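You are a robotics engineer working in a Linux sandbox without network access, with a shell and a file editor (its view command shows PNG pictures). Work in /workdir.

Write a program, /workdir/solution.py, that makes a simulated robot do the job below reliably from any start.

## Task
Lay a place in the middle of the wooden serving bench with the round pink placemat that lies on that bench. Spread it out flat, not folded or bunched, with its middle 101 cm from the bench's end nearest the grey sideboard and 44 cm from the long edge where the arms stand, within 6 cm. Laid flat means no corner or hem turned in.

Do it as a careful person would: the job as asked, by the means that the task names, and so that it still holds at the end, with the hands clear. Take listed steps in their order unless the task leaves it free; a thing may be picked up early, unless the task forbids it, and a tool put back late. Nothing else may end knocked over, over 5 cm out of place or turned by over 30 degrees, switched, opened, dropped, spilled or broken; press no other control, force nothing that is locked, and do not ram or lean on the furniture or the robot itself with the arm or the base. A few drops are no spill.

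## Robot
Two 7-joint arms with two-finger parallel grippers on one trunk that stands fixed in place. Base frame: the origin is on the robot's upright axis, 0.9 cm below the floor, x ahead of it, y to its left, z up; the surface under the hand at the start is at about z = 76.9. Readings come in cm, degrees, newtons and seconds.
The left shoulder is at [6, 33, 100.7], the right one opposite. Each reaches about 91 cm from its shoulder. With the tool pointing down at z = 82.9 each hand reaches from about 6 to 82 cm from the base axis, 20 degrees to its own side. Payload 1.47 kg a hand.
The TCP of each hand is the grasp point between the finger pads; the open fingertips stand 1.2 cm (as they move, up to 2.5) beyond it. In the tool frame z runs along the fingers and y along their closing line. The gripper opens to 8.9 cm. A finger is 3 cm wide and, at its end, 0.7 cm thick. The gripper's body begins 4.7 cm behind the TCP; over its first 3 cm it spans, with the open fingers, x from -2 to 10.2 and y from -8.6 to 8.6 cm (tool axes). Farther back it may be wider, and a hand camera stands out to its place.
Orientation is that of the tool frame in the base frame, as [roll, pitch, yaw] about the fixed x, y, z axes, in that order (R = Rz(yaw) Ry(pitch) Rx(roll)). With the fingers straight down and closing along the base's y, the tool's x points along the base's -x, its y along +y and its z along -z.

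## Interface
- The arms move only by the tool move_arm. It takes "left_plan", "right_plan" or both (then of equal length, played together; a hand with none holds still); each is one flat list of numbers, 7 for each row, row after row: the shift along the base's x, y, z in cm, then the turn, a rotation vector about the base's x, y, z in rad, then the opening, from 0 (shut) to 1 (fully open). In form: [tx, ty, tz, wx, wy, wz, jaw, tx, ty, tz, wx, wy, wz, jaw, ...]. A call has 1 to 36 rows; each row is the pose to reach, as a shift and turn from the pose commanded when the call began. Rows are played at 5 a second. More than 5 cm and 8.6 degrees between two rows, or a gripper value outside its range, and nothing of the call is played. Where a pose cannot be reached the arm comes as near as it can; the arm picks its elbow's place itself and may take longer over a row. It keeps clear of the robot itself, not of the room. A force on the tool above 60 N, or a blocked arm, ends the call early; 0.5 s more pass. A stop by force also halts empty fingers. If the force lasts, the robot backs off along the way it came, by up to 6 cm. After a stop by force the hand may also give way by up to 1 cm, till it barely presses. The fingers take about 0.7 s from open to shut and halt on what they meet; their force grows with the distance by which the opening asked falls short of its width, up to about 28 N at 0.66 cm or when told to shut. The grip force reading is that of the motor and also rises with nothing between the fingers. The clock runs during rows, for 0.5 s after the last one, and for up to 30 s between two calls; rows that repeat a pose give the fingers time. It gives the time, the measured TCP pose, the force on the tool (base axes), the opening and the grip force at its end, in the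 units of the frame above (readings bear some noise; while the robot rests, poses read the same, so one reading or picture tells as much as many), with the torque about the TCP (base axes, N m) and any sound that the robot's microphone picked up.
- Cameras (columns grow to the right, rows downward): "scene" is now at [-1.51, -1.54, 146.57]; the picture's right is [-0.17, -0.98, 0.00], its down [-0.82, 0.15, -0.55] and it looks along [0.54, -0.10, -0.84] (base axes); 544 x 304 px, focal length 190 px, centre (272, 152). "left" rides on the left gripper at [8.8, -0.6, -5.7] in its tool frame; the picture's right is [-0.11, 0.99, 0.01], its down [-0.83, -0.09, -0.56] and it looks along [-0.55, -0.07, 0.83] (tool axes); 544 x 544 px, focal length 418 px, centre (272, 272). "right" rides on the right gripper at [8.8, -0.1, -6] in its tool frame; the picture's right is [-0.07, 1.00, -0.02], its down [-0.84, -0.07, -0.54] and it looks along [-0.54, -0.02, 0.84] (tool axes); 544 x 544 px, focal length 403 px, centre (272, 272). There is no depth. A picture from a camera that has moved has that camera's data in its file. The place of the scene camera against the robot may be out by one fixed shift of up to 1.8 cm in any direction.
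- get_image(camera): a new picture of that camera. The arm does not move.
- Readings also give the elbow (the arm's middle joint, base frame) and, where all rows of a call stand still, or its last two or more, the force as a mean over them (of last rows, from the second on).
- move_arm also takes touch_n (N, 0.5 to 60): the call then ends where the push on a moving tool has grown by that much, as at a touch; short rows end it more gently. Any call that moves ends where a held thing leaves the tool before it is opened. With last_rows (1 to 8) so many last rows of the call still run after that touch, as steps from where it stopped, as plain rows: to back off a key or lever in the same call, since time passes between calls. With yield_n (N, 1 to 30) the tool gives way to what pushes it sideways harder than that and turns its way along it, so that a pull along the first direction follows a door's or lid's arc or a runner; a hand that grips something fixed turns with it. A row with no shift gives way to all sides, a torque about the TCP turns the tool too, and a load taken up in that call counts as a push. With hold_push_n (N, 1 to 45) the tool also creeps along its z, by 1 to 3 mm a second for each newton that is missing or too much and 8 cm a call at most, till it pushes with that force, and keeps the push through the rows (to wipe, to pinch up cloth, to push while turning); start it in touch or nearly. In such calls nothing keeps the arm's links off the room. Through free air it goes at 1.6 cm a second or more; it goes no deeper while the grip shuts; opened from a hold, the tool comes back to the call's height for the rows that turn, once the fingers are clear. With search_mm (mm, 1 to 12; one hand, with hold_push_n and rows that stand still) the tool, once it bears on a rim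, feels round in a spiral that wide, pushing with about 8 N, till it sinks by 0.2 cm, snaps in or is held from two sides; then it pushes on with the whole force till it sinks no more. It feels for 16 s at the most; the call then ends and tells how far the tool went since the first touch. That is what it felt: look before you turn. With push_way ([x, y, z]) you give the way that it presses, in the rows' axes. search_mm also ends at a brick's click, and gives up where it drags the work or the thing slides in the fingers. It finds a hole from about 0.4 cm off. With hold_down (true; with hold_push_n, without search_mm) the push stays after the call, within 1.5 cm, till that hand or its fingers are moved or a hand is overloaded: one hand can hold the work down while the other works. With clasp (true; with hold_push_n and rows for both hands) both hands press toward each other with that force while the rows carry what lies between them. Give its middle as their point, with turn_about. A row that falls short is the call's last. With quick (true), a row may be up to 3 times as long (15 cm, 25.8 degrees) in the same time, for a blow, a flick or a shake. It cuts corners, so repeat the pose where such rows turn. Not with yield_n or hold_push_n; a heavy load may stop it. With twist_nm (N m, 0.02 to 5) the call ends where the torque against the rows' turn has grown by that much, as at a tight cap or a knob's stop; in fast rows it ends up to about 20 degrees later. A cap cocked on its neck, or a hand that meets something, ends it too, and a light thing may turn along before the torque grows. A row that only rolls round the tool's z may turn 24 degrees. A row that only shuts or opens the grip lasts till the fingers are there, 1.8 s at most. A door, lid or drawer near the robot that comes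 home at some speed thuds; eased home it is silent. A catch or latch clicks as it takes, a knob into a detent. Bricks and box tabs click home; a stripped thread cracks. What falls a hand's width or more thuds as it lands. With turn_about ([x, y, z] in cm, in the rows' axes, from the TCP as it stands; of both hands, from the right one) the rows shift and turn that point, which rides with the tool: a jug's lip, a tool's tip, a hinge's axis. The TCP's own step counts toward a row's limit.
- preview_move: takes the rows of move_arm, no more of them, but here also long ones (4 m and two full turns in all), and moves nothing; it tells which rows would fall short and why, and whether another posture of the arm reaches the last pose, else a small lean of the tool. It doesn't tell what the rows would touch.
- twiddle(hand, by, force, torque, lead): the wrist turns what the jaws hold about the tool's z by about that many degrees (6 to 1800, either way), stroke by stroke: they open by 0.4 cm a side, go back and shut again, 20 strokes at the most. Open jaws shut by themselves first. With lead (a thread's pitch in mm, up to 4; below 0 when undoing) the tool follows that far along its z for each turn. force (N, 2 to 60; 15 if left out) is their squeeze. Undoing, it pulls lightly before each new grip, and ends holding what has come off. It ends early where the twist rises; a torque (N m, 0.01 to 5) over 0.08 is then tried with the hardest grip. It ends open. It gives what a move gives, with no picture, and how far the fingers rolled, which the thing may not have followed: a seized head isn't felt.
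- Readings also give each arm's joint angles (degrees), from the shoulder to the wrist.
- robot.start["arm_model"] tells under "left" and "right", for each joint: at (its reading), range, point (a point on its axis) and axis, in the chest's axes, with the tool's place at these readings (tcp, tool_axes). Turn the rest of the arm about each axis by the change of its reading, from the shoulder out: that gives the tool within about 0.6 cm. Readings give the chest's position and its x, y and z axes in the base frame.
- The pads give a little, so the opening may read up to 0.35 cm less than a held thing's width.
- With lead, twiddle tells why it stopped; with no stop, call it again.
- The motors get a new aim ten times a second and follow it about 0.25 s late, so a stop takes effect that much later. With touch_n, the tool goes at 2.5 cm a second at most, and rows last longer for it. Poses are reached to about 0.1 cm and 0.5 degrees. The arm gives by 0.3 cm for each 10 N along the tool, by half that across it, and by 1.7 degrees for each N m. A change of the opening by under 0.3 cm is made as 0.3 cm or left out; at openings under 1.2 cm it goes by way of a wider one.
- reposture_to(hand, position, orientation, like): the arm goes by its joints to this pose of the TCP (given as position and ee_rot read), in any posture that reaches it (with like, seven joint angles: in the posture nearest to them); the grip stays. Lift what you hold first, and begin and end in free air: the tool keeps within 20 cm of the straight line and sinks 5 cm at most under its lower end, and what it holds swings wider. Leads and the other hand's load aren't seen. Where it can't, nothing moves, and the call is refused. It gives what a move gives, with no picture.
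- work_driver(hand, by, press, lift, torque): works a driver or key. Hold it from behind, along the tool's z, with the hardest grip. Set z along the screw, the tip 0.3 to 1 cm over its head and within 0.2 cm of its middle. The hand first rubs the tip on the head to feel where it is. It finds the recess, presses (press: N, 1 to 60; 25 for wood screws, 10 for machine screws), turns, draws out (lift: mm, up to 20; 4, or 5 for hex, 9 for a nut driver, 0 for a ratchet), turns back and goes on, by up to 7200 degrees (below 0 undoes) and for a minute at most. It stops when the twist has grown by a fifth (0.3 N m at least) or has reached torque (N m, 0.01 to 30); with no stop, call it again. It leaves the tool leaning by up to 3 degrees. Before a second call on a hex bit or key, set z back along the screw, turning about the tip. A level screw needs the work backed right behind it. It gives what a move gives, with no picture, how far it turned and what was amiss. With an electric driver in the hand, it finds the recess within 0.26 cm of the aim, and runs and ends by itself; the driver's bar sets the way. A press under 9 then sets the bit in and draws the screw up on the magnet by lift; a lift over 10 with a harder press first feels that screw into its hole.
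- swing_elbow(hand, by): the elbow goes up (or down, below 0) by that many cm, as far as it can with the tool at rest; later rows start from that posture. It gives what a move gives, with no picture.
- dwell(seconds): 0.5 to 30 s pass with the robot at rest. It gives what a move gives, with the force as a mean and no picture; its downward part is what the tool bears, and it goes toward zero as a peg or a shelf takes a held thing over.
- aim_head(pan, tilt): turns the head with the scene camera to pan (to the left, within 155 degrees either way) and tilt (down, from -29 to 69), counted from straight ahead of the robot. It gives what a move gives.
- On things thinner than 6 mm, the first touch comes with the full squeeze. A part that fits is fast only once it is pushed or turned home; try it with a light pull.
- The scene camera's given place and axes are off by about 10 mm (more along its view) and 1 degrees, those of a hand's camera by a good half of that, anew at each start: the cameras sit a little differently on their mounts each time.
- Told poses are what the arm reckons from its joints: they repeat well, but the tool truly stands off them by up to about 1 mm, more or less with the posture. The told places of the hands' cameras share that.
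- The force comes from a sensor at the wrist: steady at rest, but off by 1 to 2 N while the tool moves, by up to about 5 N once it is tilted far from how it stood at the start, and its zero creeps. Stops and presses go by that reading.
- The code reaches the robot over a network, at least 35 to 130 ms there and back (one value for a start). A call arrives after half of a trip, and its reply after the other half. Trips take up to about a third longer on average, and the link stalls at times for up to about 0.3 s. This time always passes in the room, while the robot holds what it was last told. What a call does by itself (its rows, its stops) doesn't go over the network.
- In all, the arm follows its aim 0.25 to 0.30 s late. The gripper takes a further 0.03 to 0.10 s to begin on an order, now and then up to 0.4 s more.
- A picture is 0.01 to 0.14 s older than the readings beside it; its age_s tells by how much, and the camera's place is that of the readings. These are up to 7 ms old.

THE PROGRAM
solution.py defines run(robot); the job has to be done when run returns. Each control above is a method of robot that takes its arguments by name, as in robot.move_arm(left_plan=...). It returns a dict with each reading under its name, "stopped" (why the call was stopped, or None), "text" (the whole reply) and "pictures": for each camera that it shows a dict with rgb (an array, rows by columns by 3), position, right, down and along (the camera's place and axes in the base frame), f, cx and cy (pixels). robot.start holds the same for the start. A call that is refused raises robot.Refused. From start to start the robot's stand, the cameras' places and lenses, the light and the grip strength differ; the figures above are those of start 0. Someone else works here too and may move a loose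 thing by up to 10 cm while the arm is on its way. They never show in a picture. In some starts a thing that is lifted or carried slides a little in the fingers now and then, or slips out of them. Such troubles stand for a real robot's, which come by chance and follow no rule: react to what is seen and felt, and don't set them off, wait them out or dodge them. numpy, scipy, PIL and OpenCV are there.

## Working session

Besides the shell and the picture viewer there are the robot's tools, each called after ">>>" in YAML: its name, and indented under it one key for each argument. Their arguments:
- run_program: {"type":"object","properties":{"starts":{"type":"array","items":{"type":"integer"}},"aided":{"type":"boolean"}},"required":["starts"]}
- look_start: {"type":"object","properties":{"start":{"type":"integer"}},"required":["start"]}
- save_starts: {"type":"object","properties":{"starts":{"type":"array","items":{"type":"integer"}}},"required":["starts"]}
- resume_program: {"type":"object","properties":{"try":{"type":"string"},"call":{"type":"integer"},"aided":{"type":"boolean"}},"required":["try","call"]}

Start 0 reads:
time: 0.0
left_position: [42.08, 19.06, 107.09]
left_ee_rot: [180.0, 0.0, 179.9]
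left_contact_force: [0.0, 0.0, 0.0]
left_torque: [0.0, 0.0, 0.0]
left_finger_gap: 8.87
left_grasp_force: 0.1
left_joint angles: [72.5, -25.4, -41.1, 117.5, -16.5, 82.5, -143.6]
left_elbow: [6.6, 42.61, 128.9]
right_position: [42.52, -18.26, 101.3]
right_ee_rot: [180.0, 0.0, -180.0]
right_contact_force: [0.0, 0.0, 0.0]
right_torque: [0.0, 0.0, 0.0]
right_finger_gap: 8.87
right_grasp_force: 0.0
right_joint angles: [66.2, -21.1, -38.4, 125.5, -13.6, 71.8, -146.0]
right_elbow: [6.31, -40.49, 129.51]
chest position: [0.01, 0.01, 100.71]
chest axes: [[1.0, -0.0004, 0.0], [0.0004, 1.0, 0.0], [0.0, 0.0, 1.0]]
head pan, tilt: [-10.0, 56.8]
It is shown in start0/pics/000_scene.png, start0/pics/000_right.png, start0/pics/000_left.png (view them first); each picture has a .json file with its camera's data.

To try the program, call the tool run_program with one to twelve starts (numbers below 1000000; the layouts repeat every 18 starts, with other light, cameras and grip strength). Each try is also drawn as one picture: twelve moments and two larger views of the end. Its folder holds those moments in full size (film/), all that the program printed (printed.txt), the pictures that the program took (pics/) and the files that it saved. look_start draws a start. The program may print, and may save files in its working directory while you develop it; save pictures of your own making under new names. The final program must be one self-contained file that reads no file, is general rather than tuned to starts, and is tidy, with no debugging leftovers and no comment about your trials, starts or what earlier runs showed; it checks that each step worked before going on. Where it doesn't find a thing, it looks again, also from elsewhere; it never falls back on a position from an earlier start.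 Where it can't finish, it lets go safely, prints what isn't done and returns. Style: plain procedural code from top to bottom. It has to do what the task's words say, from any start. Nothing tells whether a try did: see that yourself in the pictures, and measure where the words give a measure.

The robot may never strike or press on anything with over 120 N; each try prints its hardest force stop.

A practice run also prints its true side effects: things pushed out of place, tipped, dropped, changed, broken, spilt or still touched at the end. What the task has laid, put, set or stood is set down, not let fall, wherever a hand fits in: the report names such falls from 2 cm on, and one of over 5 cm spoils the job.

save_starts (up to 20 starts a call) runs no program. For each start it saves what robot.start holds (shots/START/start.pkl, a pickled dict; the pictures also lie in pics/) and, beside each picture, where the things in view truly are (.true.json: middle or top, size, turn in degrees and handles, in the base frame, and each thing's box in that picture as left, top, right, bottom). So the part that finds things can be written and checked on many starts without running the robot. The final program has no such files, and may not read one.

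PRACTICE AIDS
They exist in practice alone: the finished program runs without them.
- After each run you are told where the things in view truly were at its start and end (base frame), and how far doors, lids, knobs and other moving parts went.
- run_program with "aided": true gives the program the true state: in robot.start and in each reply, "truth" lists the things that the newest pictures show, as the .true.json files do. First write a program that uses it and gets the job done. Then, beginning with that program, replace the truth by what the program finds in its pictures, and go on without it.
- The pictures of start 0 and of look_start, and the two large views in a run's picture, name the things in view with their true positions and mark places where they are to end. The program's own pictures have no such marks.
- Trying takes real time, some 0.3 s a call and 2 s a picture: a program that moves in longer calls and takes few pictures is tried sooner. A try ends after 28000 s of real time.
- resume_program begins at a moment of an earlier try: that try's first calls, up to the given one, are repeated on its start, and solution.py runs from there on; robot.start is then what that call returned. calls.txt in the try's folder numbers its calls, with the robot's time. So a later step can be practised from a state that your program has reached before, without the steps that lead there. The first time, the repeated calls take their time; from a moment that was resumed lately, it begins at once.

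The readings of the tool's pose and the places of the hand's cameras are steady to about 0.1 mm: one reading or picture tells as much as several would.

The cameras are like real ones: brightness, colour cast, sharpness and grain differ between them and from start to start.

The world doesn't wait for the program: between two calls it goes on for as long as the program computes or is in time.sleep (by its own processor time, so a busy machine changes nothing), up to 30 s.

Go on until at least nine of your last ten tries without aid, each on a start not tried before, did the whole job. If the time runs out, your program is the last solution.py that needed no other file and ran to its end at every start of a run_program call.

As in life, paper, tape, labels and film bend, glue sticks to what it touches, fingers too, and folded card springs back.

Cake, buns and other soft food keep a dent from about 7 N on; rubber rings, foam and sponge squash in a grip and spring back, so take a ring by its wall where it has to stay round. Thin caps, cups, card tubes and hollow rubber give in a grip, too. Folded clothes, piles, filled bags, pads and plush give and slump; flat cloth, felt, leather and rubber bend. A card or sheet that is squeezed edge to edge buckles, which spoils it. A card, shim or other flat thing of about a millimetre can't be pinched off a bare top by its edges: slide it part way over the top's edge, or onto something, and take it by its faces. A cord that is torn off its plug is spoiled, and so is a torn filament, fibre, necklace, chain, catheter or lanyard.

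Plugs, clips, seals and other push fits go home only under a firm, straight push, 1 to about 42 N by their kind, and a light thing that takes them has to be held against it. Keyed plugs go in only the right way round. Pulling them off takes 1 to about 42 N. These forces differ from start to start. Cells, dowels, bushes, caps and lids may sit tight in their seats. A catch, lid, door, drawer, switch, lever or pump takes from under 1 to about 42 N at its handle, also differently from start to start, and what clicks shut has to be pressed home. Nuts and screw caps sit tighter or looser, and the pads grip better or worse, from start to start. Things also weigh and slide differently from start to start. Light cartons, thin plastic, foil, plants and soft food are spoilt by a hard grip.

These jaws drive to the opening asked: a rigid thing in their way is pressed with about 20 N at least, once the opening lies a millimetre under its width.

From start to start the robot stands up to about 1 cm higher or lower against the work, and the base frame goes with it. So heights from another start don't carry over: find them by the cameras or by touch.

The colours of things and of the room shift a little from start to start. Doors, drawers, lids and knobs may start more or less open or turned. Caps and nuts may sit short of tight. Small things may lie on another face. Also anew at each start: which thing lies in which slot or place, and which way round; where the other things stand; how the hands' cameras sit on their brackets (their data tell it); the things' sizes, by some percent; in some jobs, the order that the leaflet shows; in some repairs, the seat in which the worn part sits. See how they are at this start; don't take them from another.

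```bash
cd /workdir; ls -laR . | head -50; cat start0/pics/*.json
```

```text
.:
total 16
drwxr-xr-x  4 agent agent 4096 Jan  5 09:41 .
drwxr-xr-x 22 root  root  4096 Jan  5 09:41 ..
drwxr-xr-x  2 agent agent 4096 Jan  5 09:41 pics
drwxr-xr-x  3 agent agent 4096 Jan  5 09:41 start0

./pics:
total 8
drwxr-xr-x 2 agent agent 4096 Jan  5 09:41 .
drwxr-xr-x 4 agent agent 4096 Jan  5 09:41 ..

./start0:
total 12
drwxr-xr-x 3 agent agent 4096 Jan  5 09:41 .
drwxr-xr-x 4 agent agent 4096 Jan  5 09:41 ..
drwxr-xr-x 2 agent agent 4096 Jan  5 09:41 pics

./start0/pics:
total 1084
drwxr-xr-x 2 agent agent   4096 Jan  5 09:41 .
drwxr-xr-x 3 agent agent   4096 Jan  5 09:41 ..
-rw-r--r-- 1 agent agent    196 Jan  1  1970 000_left.json
-rw-r--r-- 1 agent agent 444581 Jan  1  1970 000_left.png
-rw-r--r-- 1 agent agent    195 Jan  1  1970 000_right.json
-rw-r--r-- 1 agent agent 369462 Jan  1  1970 000_right.png
-rw-r--r-- 1 agent agent    196 Jan  1  1970 000_scene.json
-rw-r--r-- 1 agent agent 269112 Jan  1  1970 000_scene.png
{"position": [33.32, 18.6, 112.86], "right": [0.1109, 0.9938, -0.0077], "down": [0.8262, -0.0879, 0.5565], "along": [0.5523, -0.0682, -0.8308], "f": 418.0, "cx": 272.0, "cy": 272.0, "age_s": 0.11}{"position": [33.7, -18.31, 107.41], "right": [0.0659, 0.9976, 0.02], "down": [0.8374, -0.0661, 0.5426], "along": [0.5427, -0.0191, -0.8398], "f": 402.8, "cx": 272.0, "cy": 272.0, "age_s": 0.137}{"position": [-1.51, -1.54, 146.57], "right": [-0.1745, -0.9847, 0.0], "down": [-0.824, 0.1461, -0.5475], "along": [0.5391, -0.0956, -0.8368], "f": 190.2, "cx": 272.0, "cy": 152.0, "age_s": 0.119}
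```

View /workdir/start0/pics/000_scene.png

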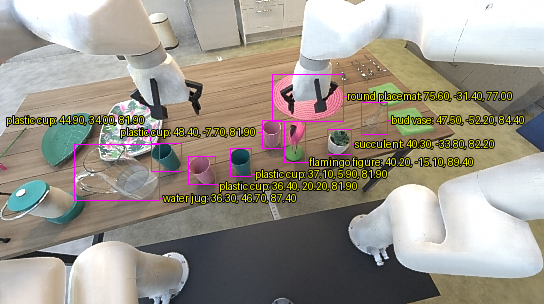

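View /workdir/start0/pics/000_right.png

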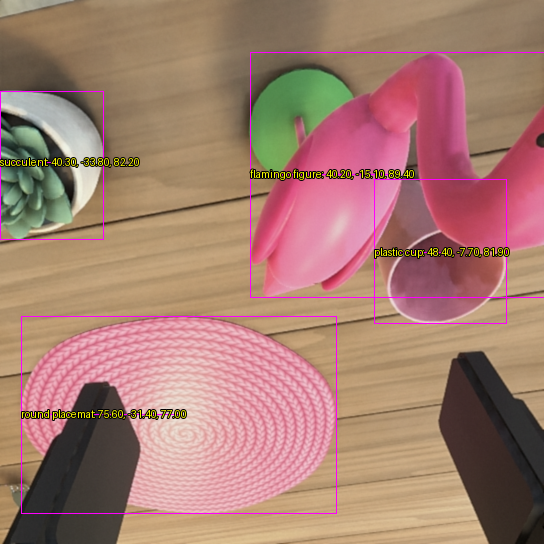

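View /workdir/start0/pics/000_left.png

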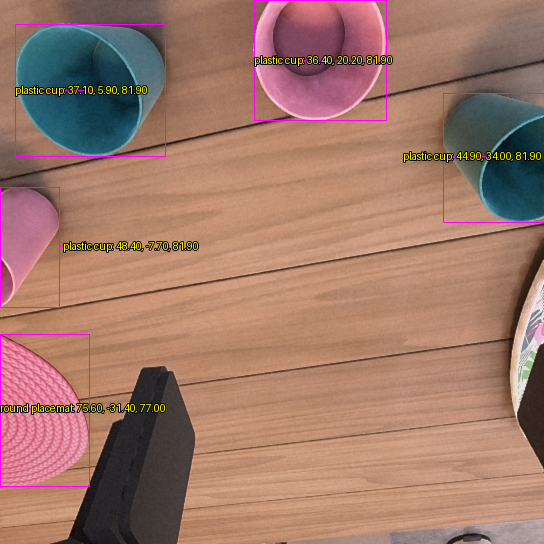

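>>> save_starts:
  starts: [0,1,2,3,4,5,6,7,8,9,10,11,12,13,14,15,16,17]

```text
shots/0: start.pkl, pics/000_scene.true.json, pics/000_right.true.json, pics/000_left.true.json
shots/1: start.pkl, pics/000_scene.true.json, pics/000_right.true.json, pics/000_left.true.json
shots/2: start.pkl, pics/000_scene.true.json, pics/000_right.true.json, pics/000_left.true.json
shots/3: start.pkl, pics/000_scene.true.json, pics/000_right.true.json, pics/000_left.true.json
shots/4: start.pkl, pics/000_scene.true.json, pics/000_right.true.json, pics/000_left.true.json
shots/5: start.pkl, pics/000_scene.true.json, pics/000_right.true.json, pics/000_left.true.json
shots/6: start.pkl, pics/000_scene.true.json, pics/000_right.true.json, pics/000_left.true.json
shots/7: start.pkl, pics/000_scene.true.json, pics/000_right.true.json, pics/000_left.true.json
shots/8: start.pkl, pics/000_scene.true.json, pics/000_right.true.json, pics/000_left.true.json
shots/9: start.pkl, pics/000_scene.true.json, pics/000_right.true.json, pics/000_left.true.json
shots/10: start.pkl, pics/000_scene.true.json, pics/000_right.true.json, pics/000_left.true.json
shots/11: start.pkl, pics/000_scene.true.json, pics/000_right.true.json, pics/000_left.true.json
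shots/12: start.pkl, pics/000_scene.true.json, pics/000_right.true.json, pics/000_left.true.json
shots/13: start.pkl, pics/000_scene.true.json, pics/000_right.true.json, pics/000_left.true.json
shots/14: start.pkl, pics/000_scene.true.json, pics/000_right.true.json, pics/000_left.true.json
shots/15: start.pkl, pics/000_scene.true.json, pics/000_right.true.json, pics/000_left.true.json
shots/16: start.pkl, pics/000_scene.true.json, pics/000_right.true.json, pics/000_left.true.json
shots/17: start.pkl, pics/000_scene.true.json, pics/000_right.true.json, pics/000_left.true.json
```

>>> look_start:
  start: 1

```text
time: 0.0
left_position: [41.71, 20.08, 107.18]
left_ee_rot: [-180.0, 0.0, 180.0]
left_contact_force: [0.0, 0.0, 0.0]
left_torque: [0.0, 0.0, 0.0]
left_finger_gap: 8.88
left_grasp_force: 0.1
left_joint angles: [71.8, -27.2, -40.8, 118.4, -17.5, 83.3, -143.5]
left_elbow: [6.2, 43.39, 128.6]
right_position: [43.16, -16.77, 102.31]
right_ee_rot: [180.0, 0.0, -180.0]
right_contact_force: [0.0, 0.0, 0.0]
right_torque: [0.0, 0.0, 0.0]
right_finger_gap: 8.88
right_grasp_force: 0.0
right_joint angles: [66.2, -18.1, -37.5, 122.1, -11.5, 72.9, -146.4]
right_elbow: [6.82, -38.99, 129.79]
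chest position: [0.01, -0.02, 100.71]
chest axes: [[1.0, 0.0002, 0.0], [-0.0002, 1.0, 0.0], [0.0, 0.0, 1.0]]
head pan, tilt: [-6.6, 55.8]
pictures: runs/002_start1/pics/000_scene.png, runs/002_start1/pics/000_right.png, runs/002_start1/pics/000_left.png
```

```bash
cd /workdir; cat shots/0/pics/000_scene.true.json; echo; python3 -c "
import pickle
d=pickle.load(open('shots/0/start.pkl','rb'))
for k,v in d.items():
    if k!='pictures': print(k,v)
print({k:{a:(b if a!='rgb' else b.shape) for a,b in v.items()} for k,v in d['pictures'].items()})
"
python3 -c "
from PIL import Image
import pickle
for g in range(3):
  W=Image.new('RGB',(544*2*3//2,304*3*3//2))
  for i in range(6):
    d=pickle.load(open(f'shots/{g*6+i}/start.pkl','rb'))
    im=Image.fromarray(d['pictures']['scene']['rgb']).resize((816,456),Image.LANCZOS)
    W.paste(im,((i%2)*816,(i//2)*456))
  W.save(f'pics/m{g}.png')
"; nproc; python3 -c "import cv2,scipy,sys;print(cv2.__version__,scipy.__version__,sys.version)"; pip list 2>/dev/null
```

```text
{"time_s": 0.0, "things": [{"name": "round placemat", "centre": [75.6, -31.4, 77.0], "corners": [[57.4, -31.0, 77.0], [75.2, -50.1, 77.0], [94.5, -30.7, 77.0], [72.7, -13.0, 77.0]], "top_z": 77.1, "own_corners": [[89.9, -43.1, 77.0], [87.4, -17.1, 77.0], [61.3, -19.6, 77.0], [63.9, -45.7, 77.0]], "lies_open": 1.0, "box": [272, 74, 343, 121]}, {"name": "serving bench middle", "top": [71.5, 15.9, 76.9], "size": [42.0, 40.0], "yaw": 96.0}, {"name": "flamingo figure", "centre": [40.2, -15.1, 89.4], "size": [16.3, 8.0, 24.9], "yaw": 150.0, "tilt": 0, "foot_top_z": [76.9, 101.9], "box": [284, 121, 305, 162]}, {"name": "plastic cup", "centre": [48.4, -7.7, 81.9], "size": [7.4, 7.2, 10.0], "yaw": 111.0, "tilt": 0, "foot_top_z": [76.9, 86.9], "box": [262, 120, 281, 148]},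 {"name": "succulent", "centre": [40.3, -33.8, 82.2], "size": [8.4, 8.4, 10.5], "yaw": 102.0, "tilt": 0, "foot_top_z": [76.9, 87.4], "box": [327, 129, 351, 154]}, {"name": "plastic cup", "centre": [36.4, 20.2, 81.9], "size": [7.4, 7.2, 10.0], "yaw": 46.0, "tilt": 0, "foot_top_z": [76.9, 86.9], "box": [188, 156, 215, 184]}, {"name": "plastic cup", "centre": [37.1, 5.9, 81.9], "size": [7.4, 7.2, 10.0], "yaw": 80.0, "tilt": 0, "foot_top_z": [76.9, 86.9], "box": [230, 148, 251, 176]}, {"name": "plastic cup", "centre": [44.9, 34.0, 81.9], "size": [7.4, 7.2, 10.0], "yaw": 129.0, "tilt": 0, "foot_top_z": [76.9, 86.9], "box": [151, 143, 181, 171]}, {"name": "water jug", "centre": [36.3, 46.7, 87.4], "size": [17.5, 11.9, 21.0], "yaw": 116.0, "tilt": 0, "foot_top_z": [76.9, 97.9], "handles": [[32.9, 53.9, 90.3]], "box": [74, 144, 159, 200]}, {"name": "bud vase", "centre": [47.5, -52.2, 84.4], "size": [6.9, 6.9, 15.0], "yaw": 42.0, "tilt": 0, "foot_top_z": [76.9, 91.9], "box": [361, 102, 387, 134]}]}
stopped None
text time: 0.0
left_position: [42.08, 19.06, 107.09]
left_ee_rot: [180.0, 0.0, 179.9]
left_contact_force: [0.0, 0.0, 0.0]
left_torque: [0.0, 0.0, 0.0]
left_finger_gap: 8.87
left_grasp_force: 0.1
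left_joint angles: [72.5, -25.4, -41.1, 117.5, -16.5, 82.5, -143.6]
left_elbow: [6.6, 42.61, 128.9]
right_position: [42.52, -18.26, 101.3]
right_ee_rot: [180.0, 0.0, -180.0]
right_contact_force: [0.0, 0.0, 0.0]
right_torque: [0.0, 0.0, 0.0]
right_finger_gap: 8.87
right_grasp_force: 0.0
right_joint angles: [66.2, -21.1, -38.4, 125.5, -13.6, 71.8, -146.0]
right_elbow: [6.31, -40.49, 129.51]
chest position: [0.01, 0.01, 100.71]
chest axes: [[1.0, -0.0004, 0.0], [0.0004, 1.0, 0.0], [0.0, 0.0, 1.0]]
head pan, tilt: [-10.0, 56.8]
time 0.0
left_position [42.08, 19.06, 107.09]
left_ee_rot [180.0, 0.0, 179.9]
left_contact_force [0.0, 0.0, 0.0]
left_torque [0.0, 0.0, 0.0]
left_finger_gap 8.87
left_grasp_force 0.1
left_joint angles [72.5, -25.4, -41.1, 117.5, -16.5, 82.5, -143.6]
left_elbow [6.6, 42.61, 128.9]
right_position [42.52, -18.26, 101.3]
right_ee_rot [180.0, 0.0, -180.0]
right_contact_force [0.0, 0.0, 0.0]
right_torque [0.0, 0.0, 0.0]
right_finger_gap 8.87
right_grasp_force 0.0
right_joint angles [66.2, -21.1, -38.4, 125.5, -13.6, 71.8, -146.0]
right_elbow [6.31, -40.49, 129.51]
chest position [0.01, 0.01, 100.71]
chest axes [[1.0, -0.0004, 0.0], [0.0004, 1.0, 0.0], [0.0, 0.0, 1.0]]
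head pan, tilt [-10.0, 56.8]
arm_model {'left': {'at': [72.48, -25.36, -41.11, 117.47, -16.47, 82.49, -143.62], 'range': [[-175.0, 175.0], [-116.0, 118.0], [-175.0, 175.0], [-3.0, 181.0], [-175.0, 175.0], [-95.0, 178.0], [-175.0, 175.0]], 'point': [[6.0, 33.0, 0.0], [6.0, 33.0, 0.0], [2.22, 44.97, 26.48], [6.59, 42.6, 28.17], [36.0, 23.63, 31.07], [36.0, 23.63, 31.07], [42.11, 19.11, 21.37]], 'axis': [[0.0, 0.0, -1.0], [0.9536, 0.3011, 0.0], [0.129, -0.4085, -0.9036], [0.5397, 0.7934, -0.2816], [-0.7976, 0.5889, 0.1304], [0.5939, 0.8045, -0.0005], [0.0001, 0.0006, 1.0]], 'slides': [False, False, False, False, False, False, False], 'tcp': [42.11, 19.1, 6.39], 'tool_axes': [[-1.0, 0.0009, 0.0001], [0.0009, 1.0, -0.0006], [-0.0001, -0.0006, -1.0]]}, 'right': {'at': [66.16, -21.11, -38.43, 125.49, -13.65, 71.84, -146.02], 'range': [[-175.0, 175.0], [-116.0, 118.0], [-175.0, 175.0], [-3.0, 181.0], [-175.0, 175.0], [-95.0, 178.0], [-175.0, 175.0]], 'point': [[6.0, -33.0, 0.0], [6.0, -33.0, 0.0], [1.73, -42.65, 27.33], [6.27, -40.46, 28.81], [36.22, -22.48, 25.29], [36.22, -22.48, 25.29], [42.53, -18.23, 15.59]], 'axis': [[0.0, 0.0, 1.0], [-0.9147, 0.4042, 0.0], [-0.1456, -0.3294, 0.9329], [-0.4822, 0.847, 0.2239], [0.7879, 0.531, -0.3118], [-0.5589, 0.8292, -0.0003], [0.0, -0.0004, -1.0]], 'slides': [False, False, False, False, False, False, False], 'tcp': [42.53, -18.24, 0.61], 'tool_axes': [[-1.0, 0.0, 0.0], [0.0, 1.0, -0.0004], [0.0, -0.0004, -1.0]]}}
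{'scene': {'position': array([ -1.51,  -1.54, 146.57]), 'right': array([-0.1745, -0.9847,  0.    ]), 'down': array([-0.824 ,  0.1461, -0.5475]), 'along': array([ 0.5391, -0.0956, -0.8368]), 'f': 190.2, 'cx': 272.0, 'cy': 152.0, 'age_s': 0.119, 'rgb': (304, 544, 3)}, 'right': {'position': array([ 33.7 , -18.31, 107.41]), 'right': array([0.0659, 0.9976, 0.02  ]), 'down': array([ 0.8374, -0.0661,  0.5426]), 'along': array([ 0.5427, -0.0191, -0.8398]), 'f': 402.8, 'cx': 272.0, 'cy': 272.0, 'age_s': 0.137, 'rgb': (544, 544, 3)}, 'left': {'position': array([ 33.32,  18.6 , 112.86]), 'right': array([ 0.1109,  0.9938, -0.0077]), 'down': array([ 0.8262, -0.0879,  0.5565]), 'along': array([ 0.5523, -0.0682, -0.8308]), 'f': 418.0, 'cx': 272.0, 'cy': 272.0, 'age_s': 0.11, 'rgb': (544, 544, 3)}}
2
4.12.0 1.16.1 3.13.15 (main, Aug  5 2026, 12:25:43) [GCC 15.3.0]
```

View /workdir/runs/002_start1/pics/000_scene.png

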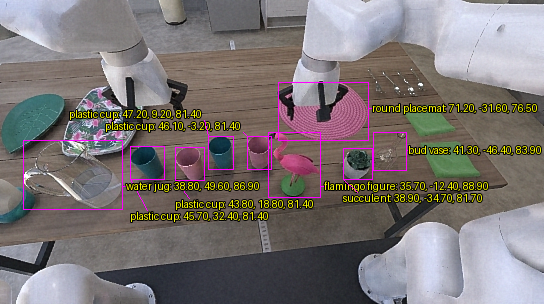

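View /workdir/pics/m0.png

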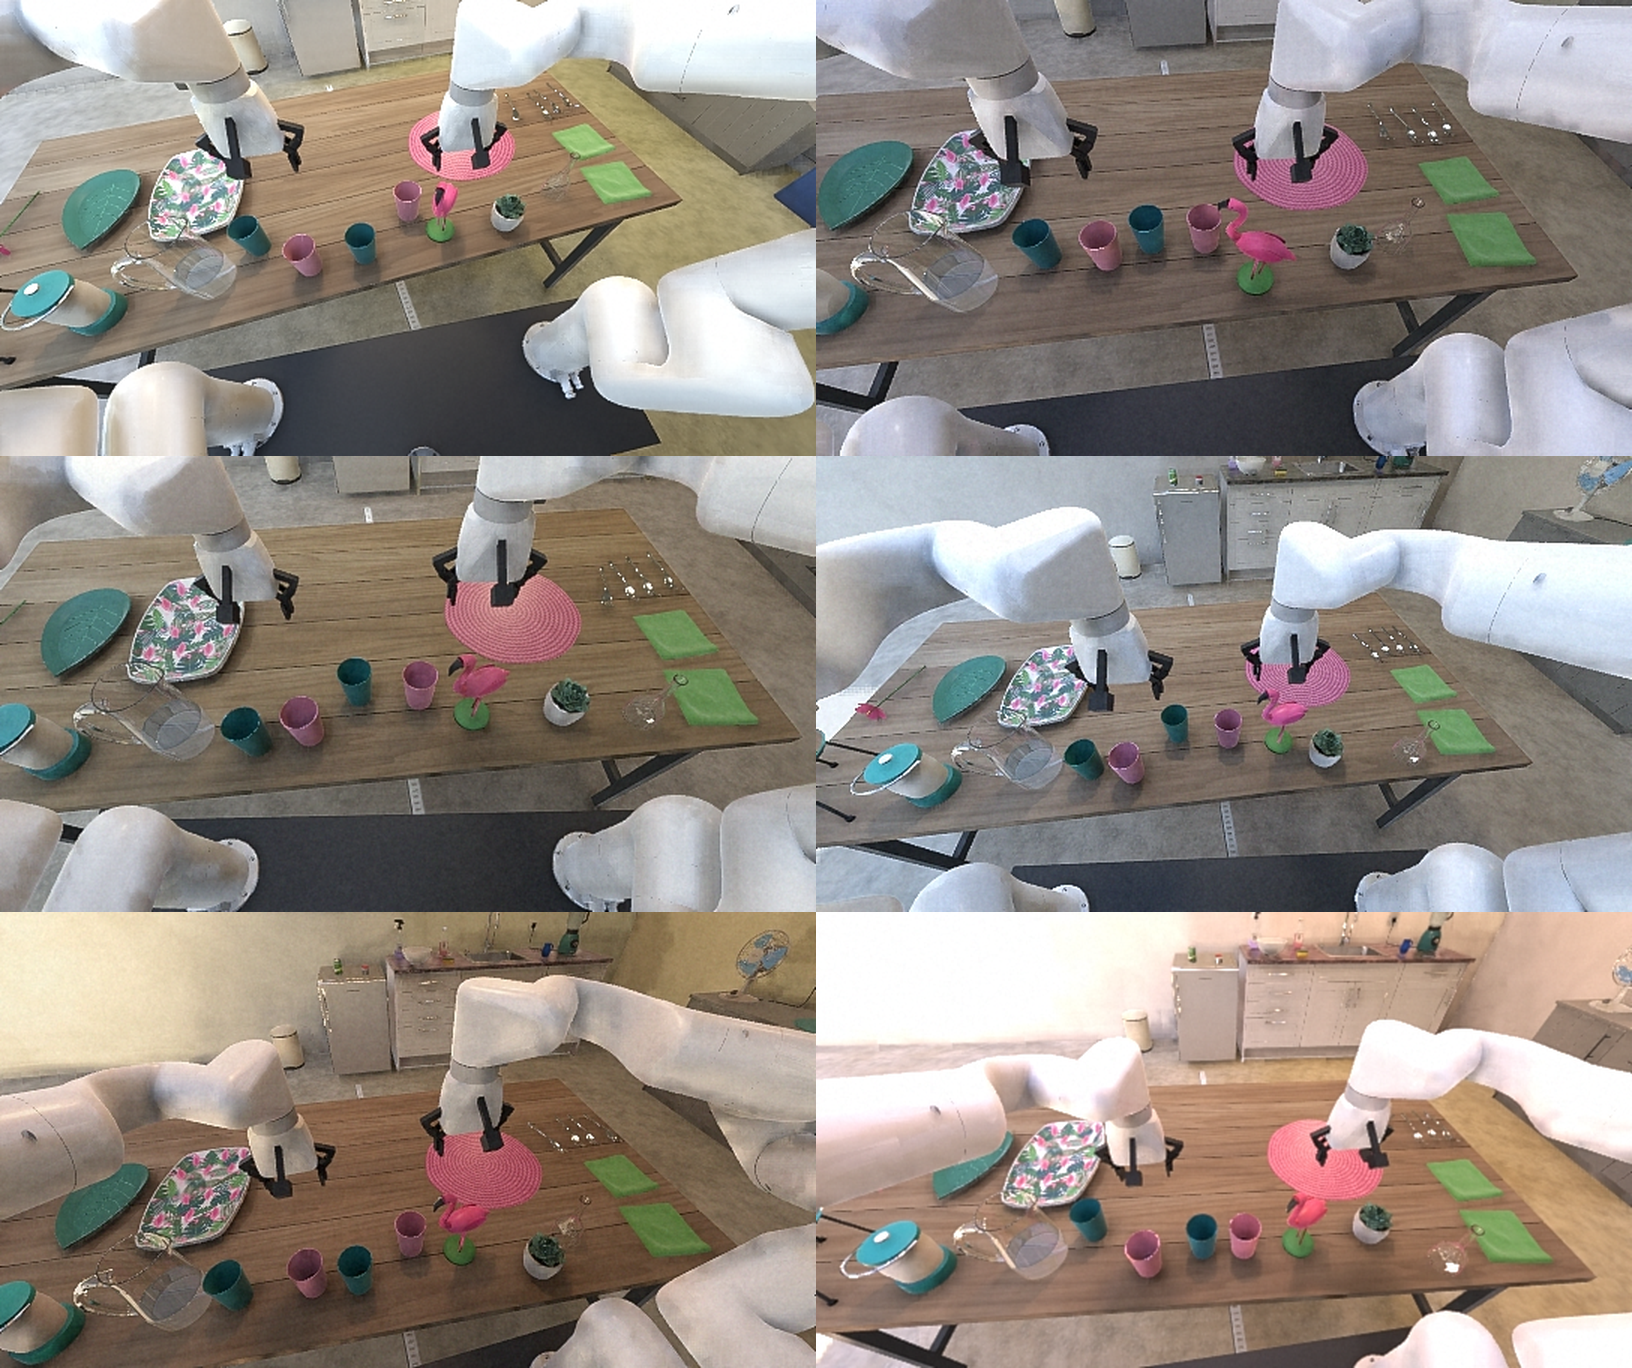

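View /workdir/pics/m1.png

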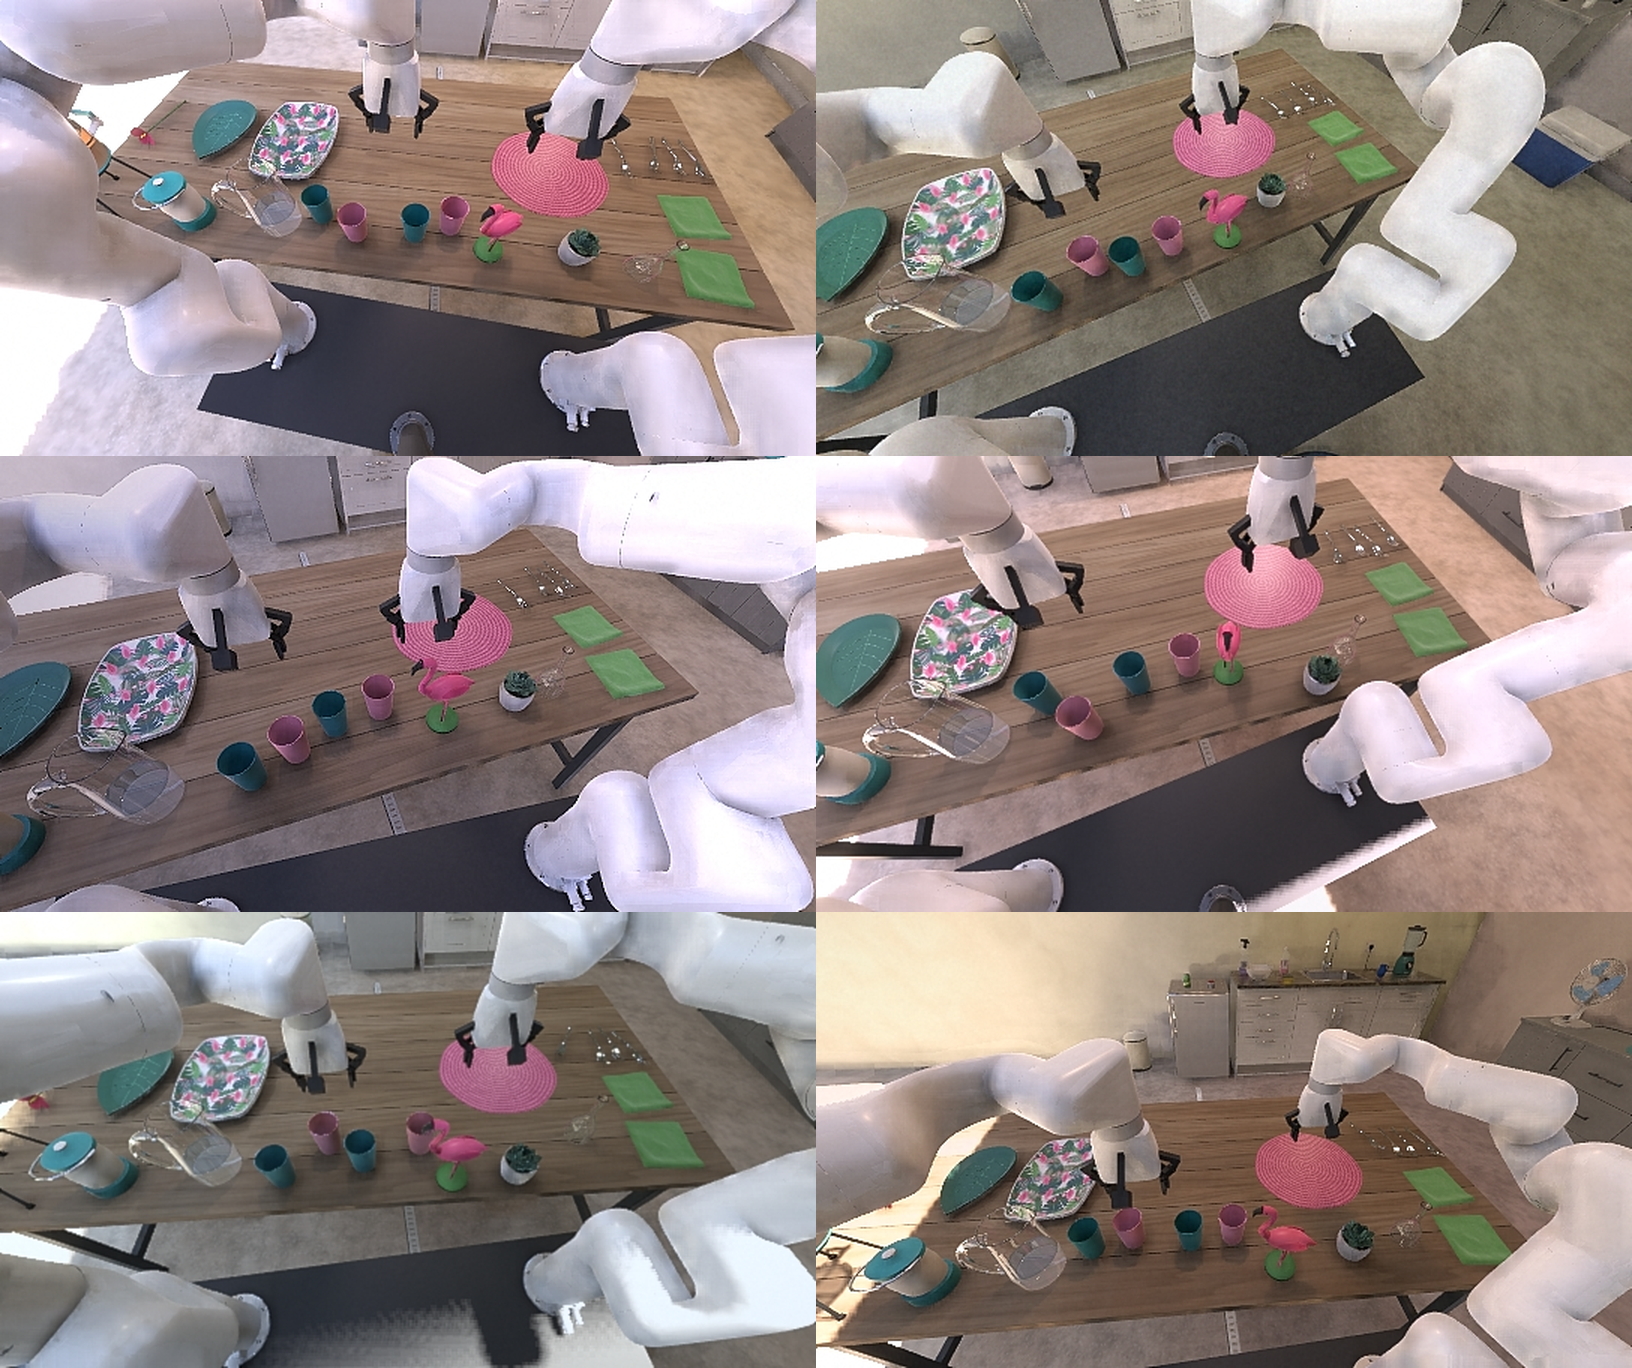

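View /workdir/pics/m2.png

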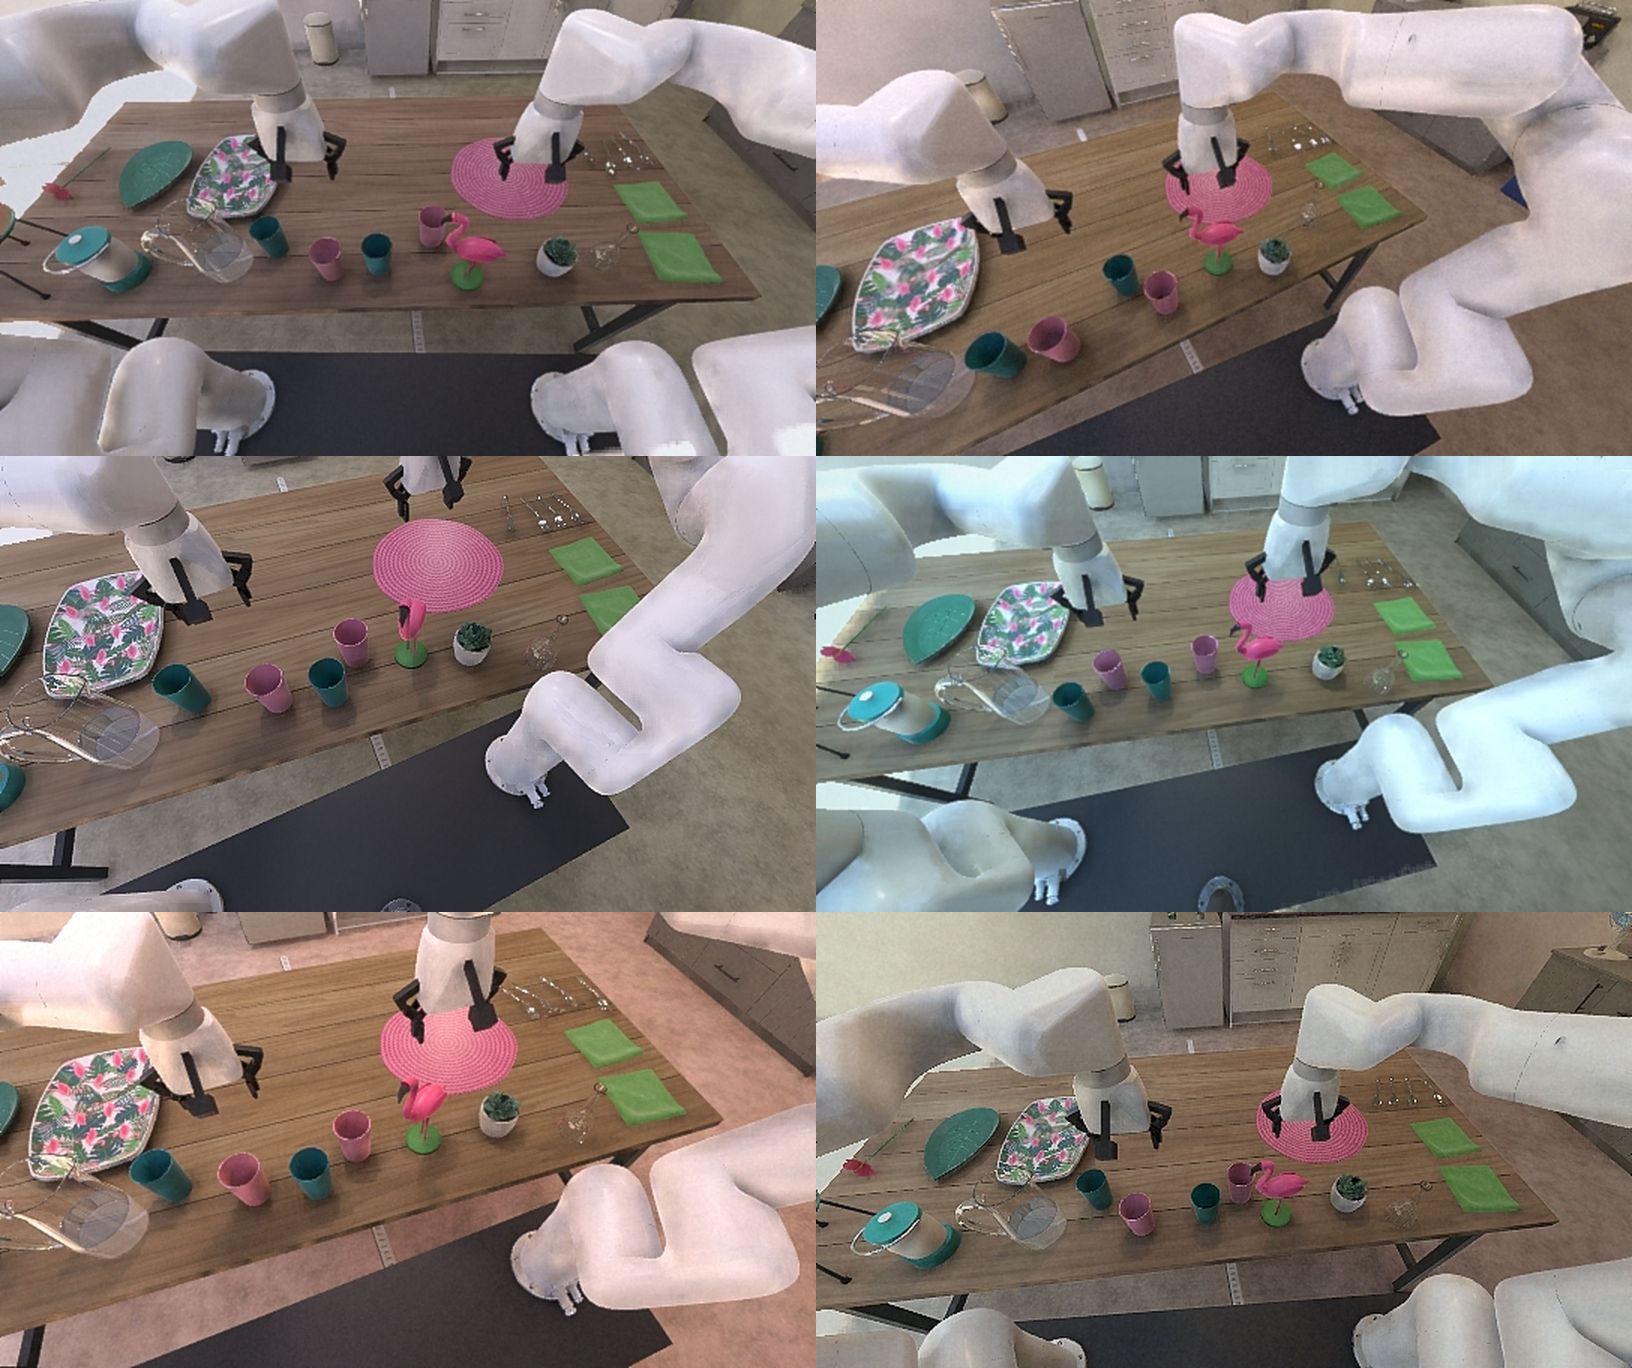

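```bash
cd /workdir; python3 -c "
import json,pickle,numpy as np
for s in range(18):
    T={}
    al=[]
    for c in ['scene','left','right']:
        for t in json.load(open(f'shots/{s}/pics/000_{c}.true.json'))['things']:
            T.setdefault(t['name'],t)
            if t['name']=='plastic cup' and t['centre'] not in al: al.append(t['centre'])
    d=pickle.load(open(f'shots/{s}/start.pkl','rb'))
    m=T['round placemat'];b=T.get('serving bench middle')
    oc=np.array(m['own_corners'])
    print(s,'mat',m['centre'],m['top_z'],'D',round(np.linalg.norm(oc[0]-oc[2]),1),round(np.linalg.norm(oc[1]-oc[3]),1),'goal',b['top'],b['yaw'],b['size'],'flam',T['flamingo figure']['centre'],T['flamingo figure']['foot_top_z'][1],T['flamingo figure']['yaw'])
    print('    L',d['left_position'],'R',d['right_position'],d['head pan, tilt'],d['pictures']['scene']['f'],d['pictures']['scene']['position'],[c[:2] for c in al], set(T)-{'round placemat','serving bench middle','flamingo figure','plastic cup','succulent','water jug','bud vase'})
"
```

```text
0 mat [75.6, -31.4, 77.0] 77.1 D 37.0 37.0 goal [71.5, 15.9, 76.9] 96.0 [42.0, 40.0] flam [40.2, -15.1, 89.4] 101.9 150.0
    L [42.08, 19.06, 107.09] R [42.52, -18.26, 101.3] [-10.0, 56.8] 190.2 [ -1.51  -1.54 146.57] [[48.4, -7.7], [36.4, 20.2], [37.1, 5.9], [44.9, 34.0]] set()
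1 mat [71.2, -31.6, 76.5] 76.5 D 37.1 37.1 goal [71.1, 15.9, 76.4] 91.0 [42.0, 40.0] flam [35.7, -12.4, 88.9] 101.3 67.0
    L [41.71, 20.08, 107.18] R [43.16, -16.77, 102.31] [-6.6, 55.8] 243.4 [ -1.27  -1.03 146.73] [[46.1, -3.2], [43.8, 18.8], [47.2, 9.2], [45.7, 32.4]] set()
2 mat [69.4, -29.9, 76.3] 76.3 D 37.0 37.0 goal [66.2, 17.4, 76.1] 94.0 [42.0, 40.0] flam [36.8, -14.5, 88.6] 101.1 117.0
    L [46.79, 25.78, 99.92] R [44.32, -13.43, 105.34] [-0.6, 56.7] 230.8 [-1.3600e+00 -1.0000e-01  1.4658e+02] [[33.1, 20.4], [42.6, 10.3], [30.9, 31.3], [41.5, -3.6]] {'flamingo tray'}
3 mat [74.7, -28.4, 75.4] 75.4 D 37.0 37.1 goal [71.7, 19.0, 75.3] 94.0 [42.0, 40.0] flam [44.4, -16.4, 87.7] 100.2 109.0
    L [36.07, 15.21, 109.08] R [44.2, -13.74, 104.48] [-1.4, 47.5] 186.7 [-4.0000e-02 -2.4000e-01  1.4811e+02] [[45.8, -2.6], [36.5, 23.1], [48.1, 11.9], [37.8, 34.2]] set()
4 mat [63.9, -41.5, 76.7] 76.7 D 37.0 37.1 goal [67.7, 5.9, 76.6] 86.0 [42.0, 40.0] flam [36.4, -22.8, 89.0] 101.5 103.0
    L [45.19, 9.96, 102.28] R [40.41, -22.63, 109.46] [-13.6, 42.2] 204.4 [  0.29  -2.54 149.08] [[36.3, 12.0], [34.5, 1.6], [37.5, 28.4], [40.5, -12.0]] set()
5 mat [66.6, -43.3, 76.4] 76.5 D 37.0 37.1 goal [70.2, 4.1, 76.3] 86.0 [42.0, 40.0] flam [36.8, -24.7, 88.8] 101.3 120.0
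    L [45.28, 9.69, 100.05] R [42.43, -32.4, 102.13] [-6.9, 42.8] 200.7 [  0.45  -1.29 148.96] [[35.9, 12.1], [38.8, -1.2], [46.7, 26.4], [37.6, -11.2]] set()
6 mat [67.8, -32.3, 76.1] 76.2 D 37.0 37.0 goal [66.2, 15.2, 76.0] 92.0 [42.0, 40.0] flam [34.5, -13.0, 88.5] 101.0 129.0
    L [44.22, 13.49, 106.06] R [42.28, -18.84, 107.79] [10.3, 59.9] 187.3 [ -2.     1.49 146.1 ] [[36.3, 7.2], [33.6, 23.3], [40.5, -2.5], [37.7, 34.6]] set()
7 mat [74.4, -33.5, 75.1] 75.1 D 37.0 37.0 goal [72.1, 13.9, 75.0] 93.0 [42.0, 40.0] flam [35.8, -18.7, 87.5] 99.9 113.0
    L [44.38, 12.92, 98.04] R [55.22, -23.98, 98.68] [-22.9, 57.5] 187.7 [ -2.17  -3.39 146.46] [[40.7, 16.6], [37.0, 7.4], [38.9, -3.8], [35.8, 28.9]] set()
8 mat [71.8, -30.0, 76.5] 76.5 D 37.0 37.0 goal [67.4, 17.3, 76.4] 96.0 [42.0, 40.0] flam [39.7, -17.7, 88.8] 101.3 100.0
    L [42.91, 17.3, 104.91] R [44.06, -14.13, 103.29] [-11.7, 53.1] 223.8 [ -1.01  -1.9  147.15] [[38.1, 16.6], [45.6, -3.9], [43.0, 7.4], [33.6, 26.1]] set()
9 mat [63.3, -43.3, 75.3] 75.3 D 37.0 37.0 goal [68.9, 3.8, 75.2] 84.0 [42.0, 40.0] flam [36.4, -20.5, 87.6] 100.1 155.0
    L [45.15, 10.29, 103.29] R [39.58, -30.39, 106.61] [-21.0, 61.6] 207.5 [ -2.69  -2.89 145.86] [[42.2, 1.8], [35.2, 15.5], [45.2, 23.4], [42.4, -11.7]] set()
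10 mat [69.4, -38.3, 76.4] 76.5 D 37.0 37.0 goal [72.6, 9.1, 76.3] 87.0 [42.0, 40.0] flam [32.9, -15.2, 88.8] 101.3 93.0
    L [45.17, 10.13, 101.56] R [45.69, -23.81, 103.51] [-7.6, 56.2] 211.3 [ -1.35  -1.18 146.66] [[46.5, 14.4], [40.0, 5.7], [43.5, -9.5], [38.1, 25.9]] set()
11 mat [67.1, -38.3, 76.1] 76.2 D 37.0 36.9 goal [69.7, 9.1, 76.0] 87.0 [42.0, 40.0] flam [33.3, -18.3, 88.5] 101.0 79.0
    L [37.39, 11.57, 107.18] R [57.66, -32.03, 99.43] [-6.8, 40.9] 189.4 [  0.67  -1.3  149.34] [[43.0, 3.7], [45.6, 19.6], [44.0, 30.3], [43.3, -8.0]] set()
12 mat [70.7, -33.0, 77.1] 77.1 D 36.9 37.0 goal [69.5, 14.5, 77.0] 92.0 [42.0, 40.0] flam [34.2, -15.0, 89.4] 101.9 85.0
    L [42.35, 18.71, 105.49] R [45.53, -25.62, 102.41] [0.0, 54.3] 199.6 [ -0.99  -0.   146.95] [[35.6, 18.4], [37.0, 6.5], [45.6, -7.2], [41.9, 34.2]] set()
13 mat [70.4, -30.9, 76.0] 76.1 D 37.0 36.9 goal [66.6, 16.5, 75.9] 95.0 [42.0, 40.0] flam [40.3, -18.3, 88.4] 100.9 86.0
    L [43.65, 15.33, 102.3] R [42.56, -18.19, 105.02] [-21.4, 52.4] 195.4 [ -1.35  -3.47 147.28] [[42.3, 5.3], [31.7, 21.3], [32.8, 32.6], [33.9, -2.7]] set()
14 mat [64.5, -43.9, 75.3] 75.3 D 37.1 37.0 goal [70.1, 3.3, 75.2] 84.0 [42.0, 40.0] flam [38.4, -23.7, 87.6] 100.1 143.0
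    L [45.47, 8.56, 101.43] R [53.45, -33.89, 102.21] [-23.8, 60.1] 233.2 [ -2.61  -3.36 146.06] [[39.7, 7.8], [36.0, -4.0], [47.3, 24.5], [43.6, -12.0]] set()
15 mat [69.4, -37.7, 75.2] 75.3 D 37.0 37.0 goal [72.5, 9.7, 75.1] 87.0 [42.0, 40.0] flam [40.1, -19.7, 87.6] 100.1 97.0
    L [44.49, 12.65, 102.4] R [39.99, -23.19, 106.81] [-11.6, 58.6] 188.9 [ -1.82  -1.72 146.3 ] [[46.8, 19.1], [40.6, 6.9], [38.5, 28.4], [47.0, -7.0]] set()
16 mat [66.1, -40.1, 76.0] 76.0 D 37.0 37.1 goal [69.9, 7.3, 75.9] 86.0 [42.0, 40.0] flam [39.0, -21.2, 88.3] 100.8 121.0
    L [44.71, 11.96, 99.75] R [39.23, -24.41, 107.36] [-21.6, 56.6] 248.7 [ -1.96  -3.26 146.6 ] [[39.6, 15.2], [36.2, 2.8], [46.2, 30.1], [41.9, -7.1]] set()
17 mat [71.0, -34.0, 75.4] 75.4 D 36.9 36.9 goal [69.4, 13.5, 75.3] 93.0 [42.0, 40.0] flam [37.0, -15.5, 87.8] 100.2 104.0
    L [36.43, 14.5, 107.94] R [42.18, -19.01, 102.58] [-3.8, 47.5] 204.9 [-7.0000e-02 -6.6000e-01  1.4811e+02] [[43.6, -7.3], [36.3, 18.5], [37.9, 1.8], [44.4, 30.5]] set()
```

```bash
mkdir -p /workdir/dev; cd /workdir; cat > dev/base.py <<'EOF'
import numpy as np, pickle, cv2
from scipy.spatial.transform import Rotation as Rot
DOWN = Rot.from_matrix(np.diag([-1.0, 1.0, -1.0]))
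S = {}
def pose(h):
    r = S['r']
    return np.array(r[h + '_position'], float), Rot.from_euler('xyz', r[h + '_ee_rot'], degrees=True)
def ori(yaw=0, tilt=0, head=None):
    head = yaw if head is None else head
    a = np.radians(head)
    return Rot.from_rotvec(np.radians(tilt) * np.array([np.sin(a), -np.cos(a), 0])) * Rot.from_euler('z', yaw, degrees=True) * DOWN
def go(robot, step=4.0, hold=0, **kw):
    tg = {h: kw.pop(h) for h in ('left', 'right') if h in kw}
    d = {}
    n = 1
    for h, (p, R, j) in tg.items():
        p0, R0 = pose(h)
        dp = np.array(p, float) - p0
        w = (R * R0.inv()).as_rotvec() if R is not None else np.zeros(3)
        d[h] = (dp, w, j)
        n = max(n, int(np.ceil(np.linalg.norm(dp) / step)), int(np.ceil(np.degrees(np.linalg.norm(w)) / 8)))
    n = min(n, 36 - hold)
    for h, (dp, w, j) in d.items():
        kw[h + '_plan'] = [float(v) for i in list(range(1, n + 1)) + [n] * hold for v in [*(dp * i / n), *(w * i / n), j]]
    r = robot.move_arm(**kw)
    S['r'] = r
    for h in tg:
        print('t', r['time'], h, 'aim', np.round(tg[h][0], 1), 'at', r[h + '_position'], r[h + '_ee_rot'], 'F', r[h + '_contact_force'], 'gap', r[h + '_finger_gap'], 'q', r[h + '_joint angles'], 'el', r[h + '_elbow'], r['stopped'], list(r.get('pictures', {})))
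    return r
def snap(robot, cam, name):
    r = robot.get_image(camera=cam)
    pickle.dump(r, open(name + '.pkl', 'wb'))
    return r
def truth(r, name):
    for t in r.get('truth', []):
        if t['name'] == name:
            return t
EOF
cat dev/base.py > solution.py; cat >> solution.py <<'EOF'
def run(robot):
    S['r'] = robot.start
    print(type(robot.start['truth']), robot.start['truth'])
    l, r = pose('left')[0], pose('right')[0]
    go(robot, left=([l[0], l[1], 118], None, 1), right=([r[0], r[1], 118], None, 1))
    print(S['r']['text'])
    go(robot, left=([25, 70, 118], ori(60), 1), right=([25, -70, 118], ori(-20), 1))
    for i, (p, t) in enumerate([(0, 48), (-40, 45), (40, 45), (-60, 25), (60, 25)]):
        a = robot.aim_head(pan=p, tilt=t)
        print(list(a['pictures']))
        snap(robot, 'scene', f'sc{i}')
    snap(robot, 'right', 'r0'); snap(robot, 'left', 'l0')
EOF
```

```text
(no output)
```

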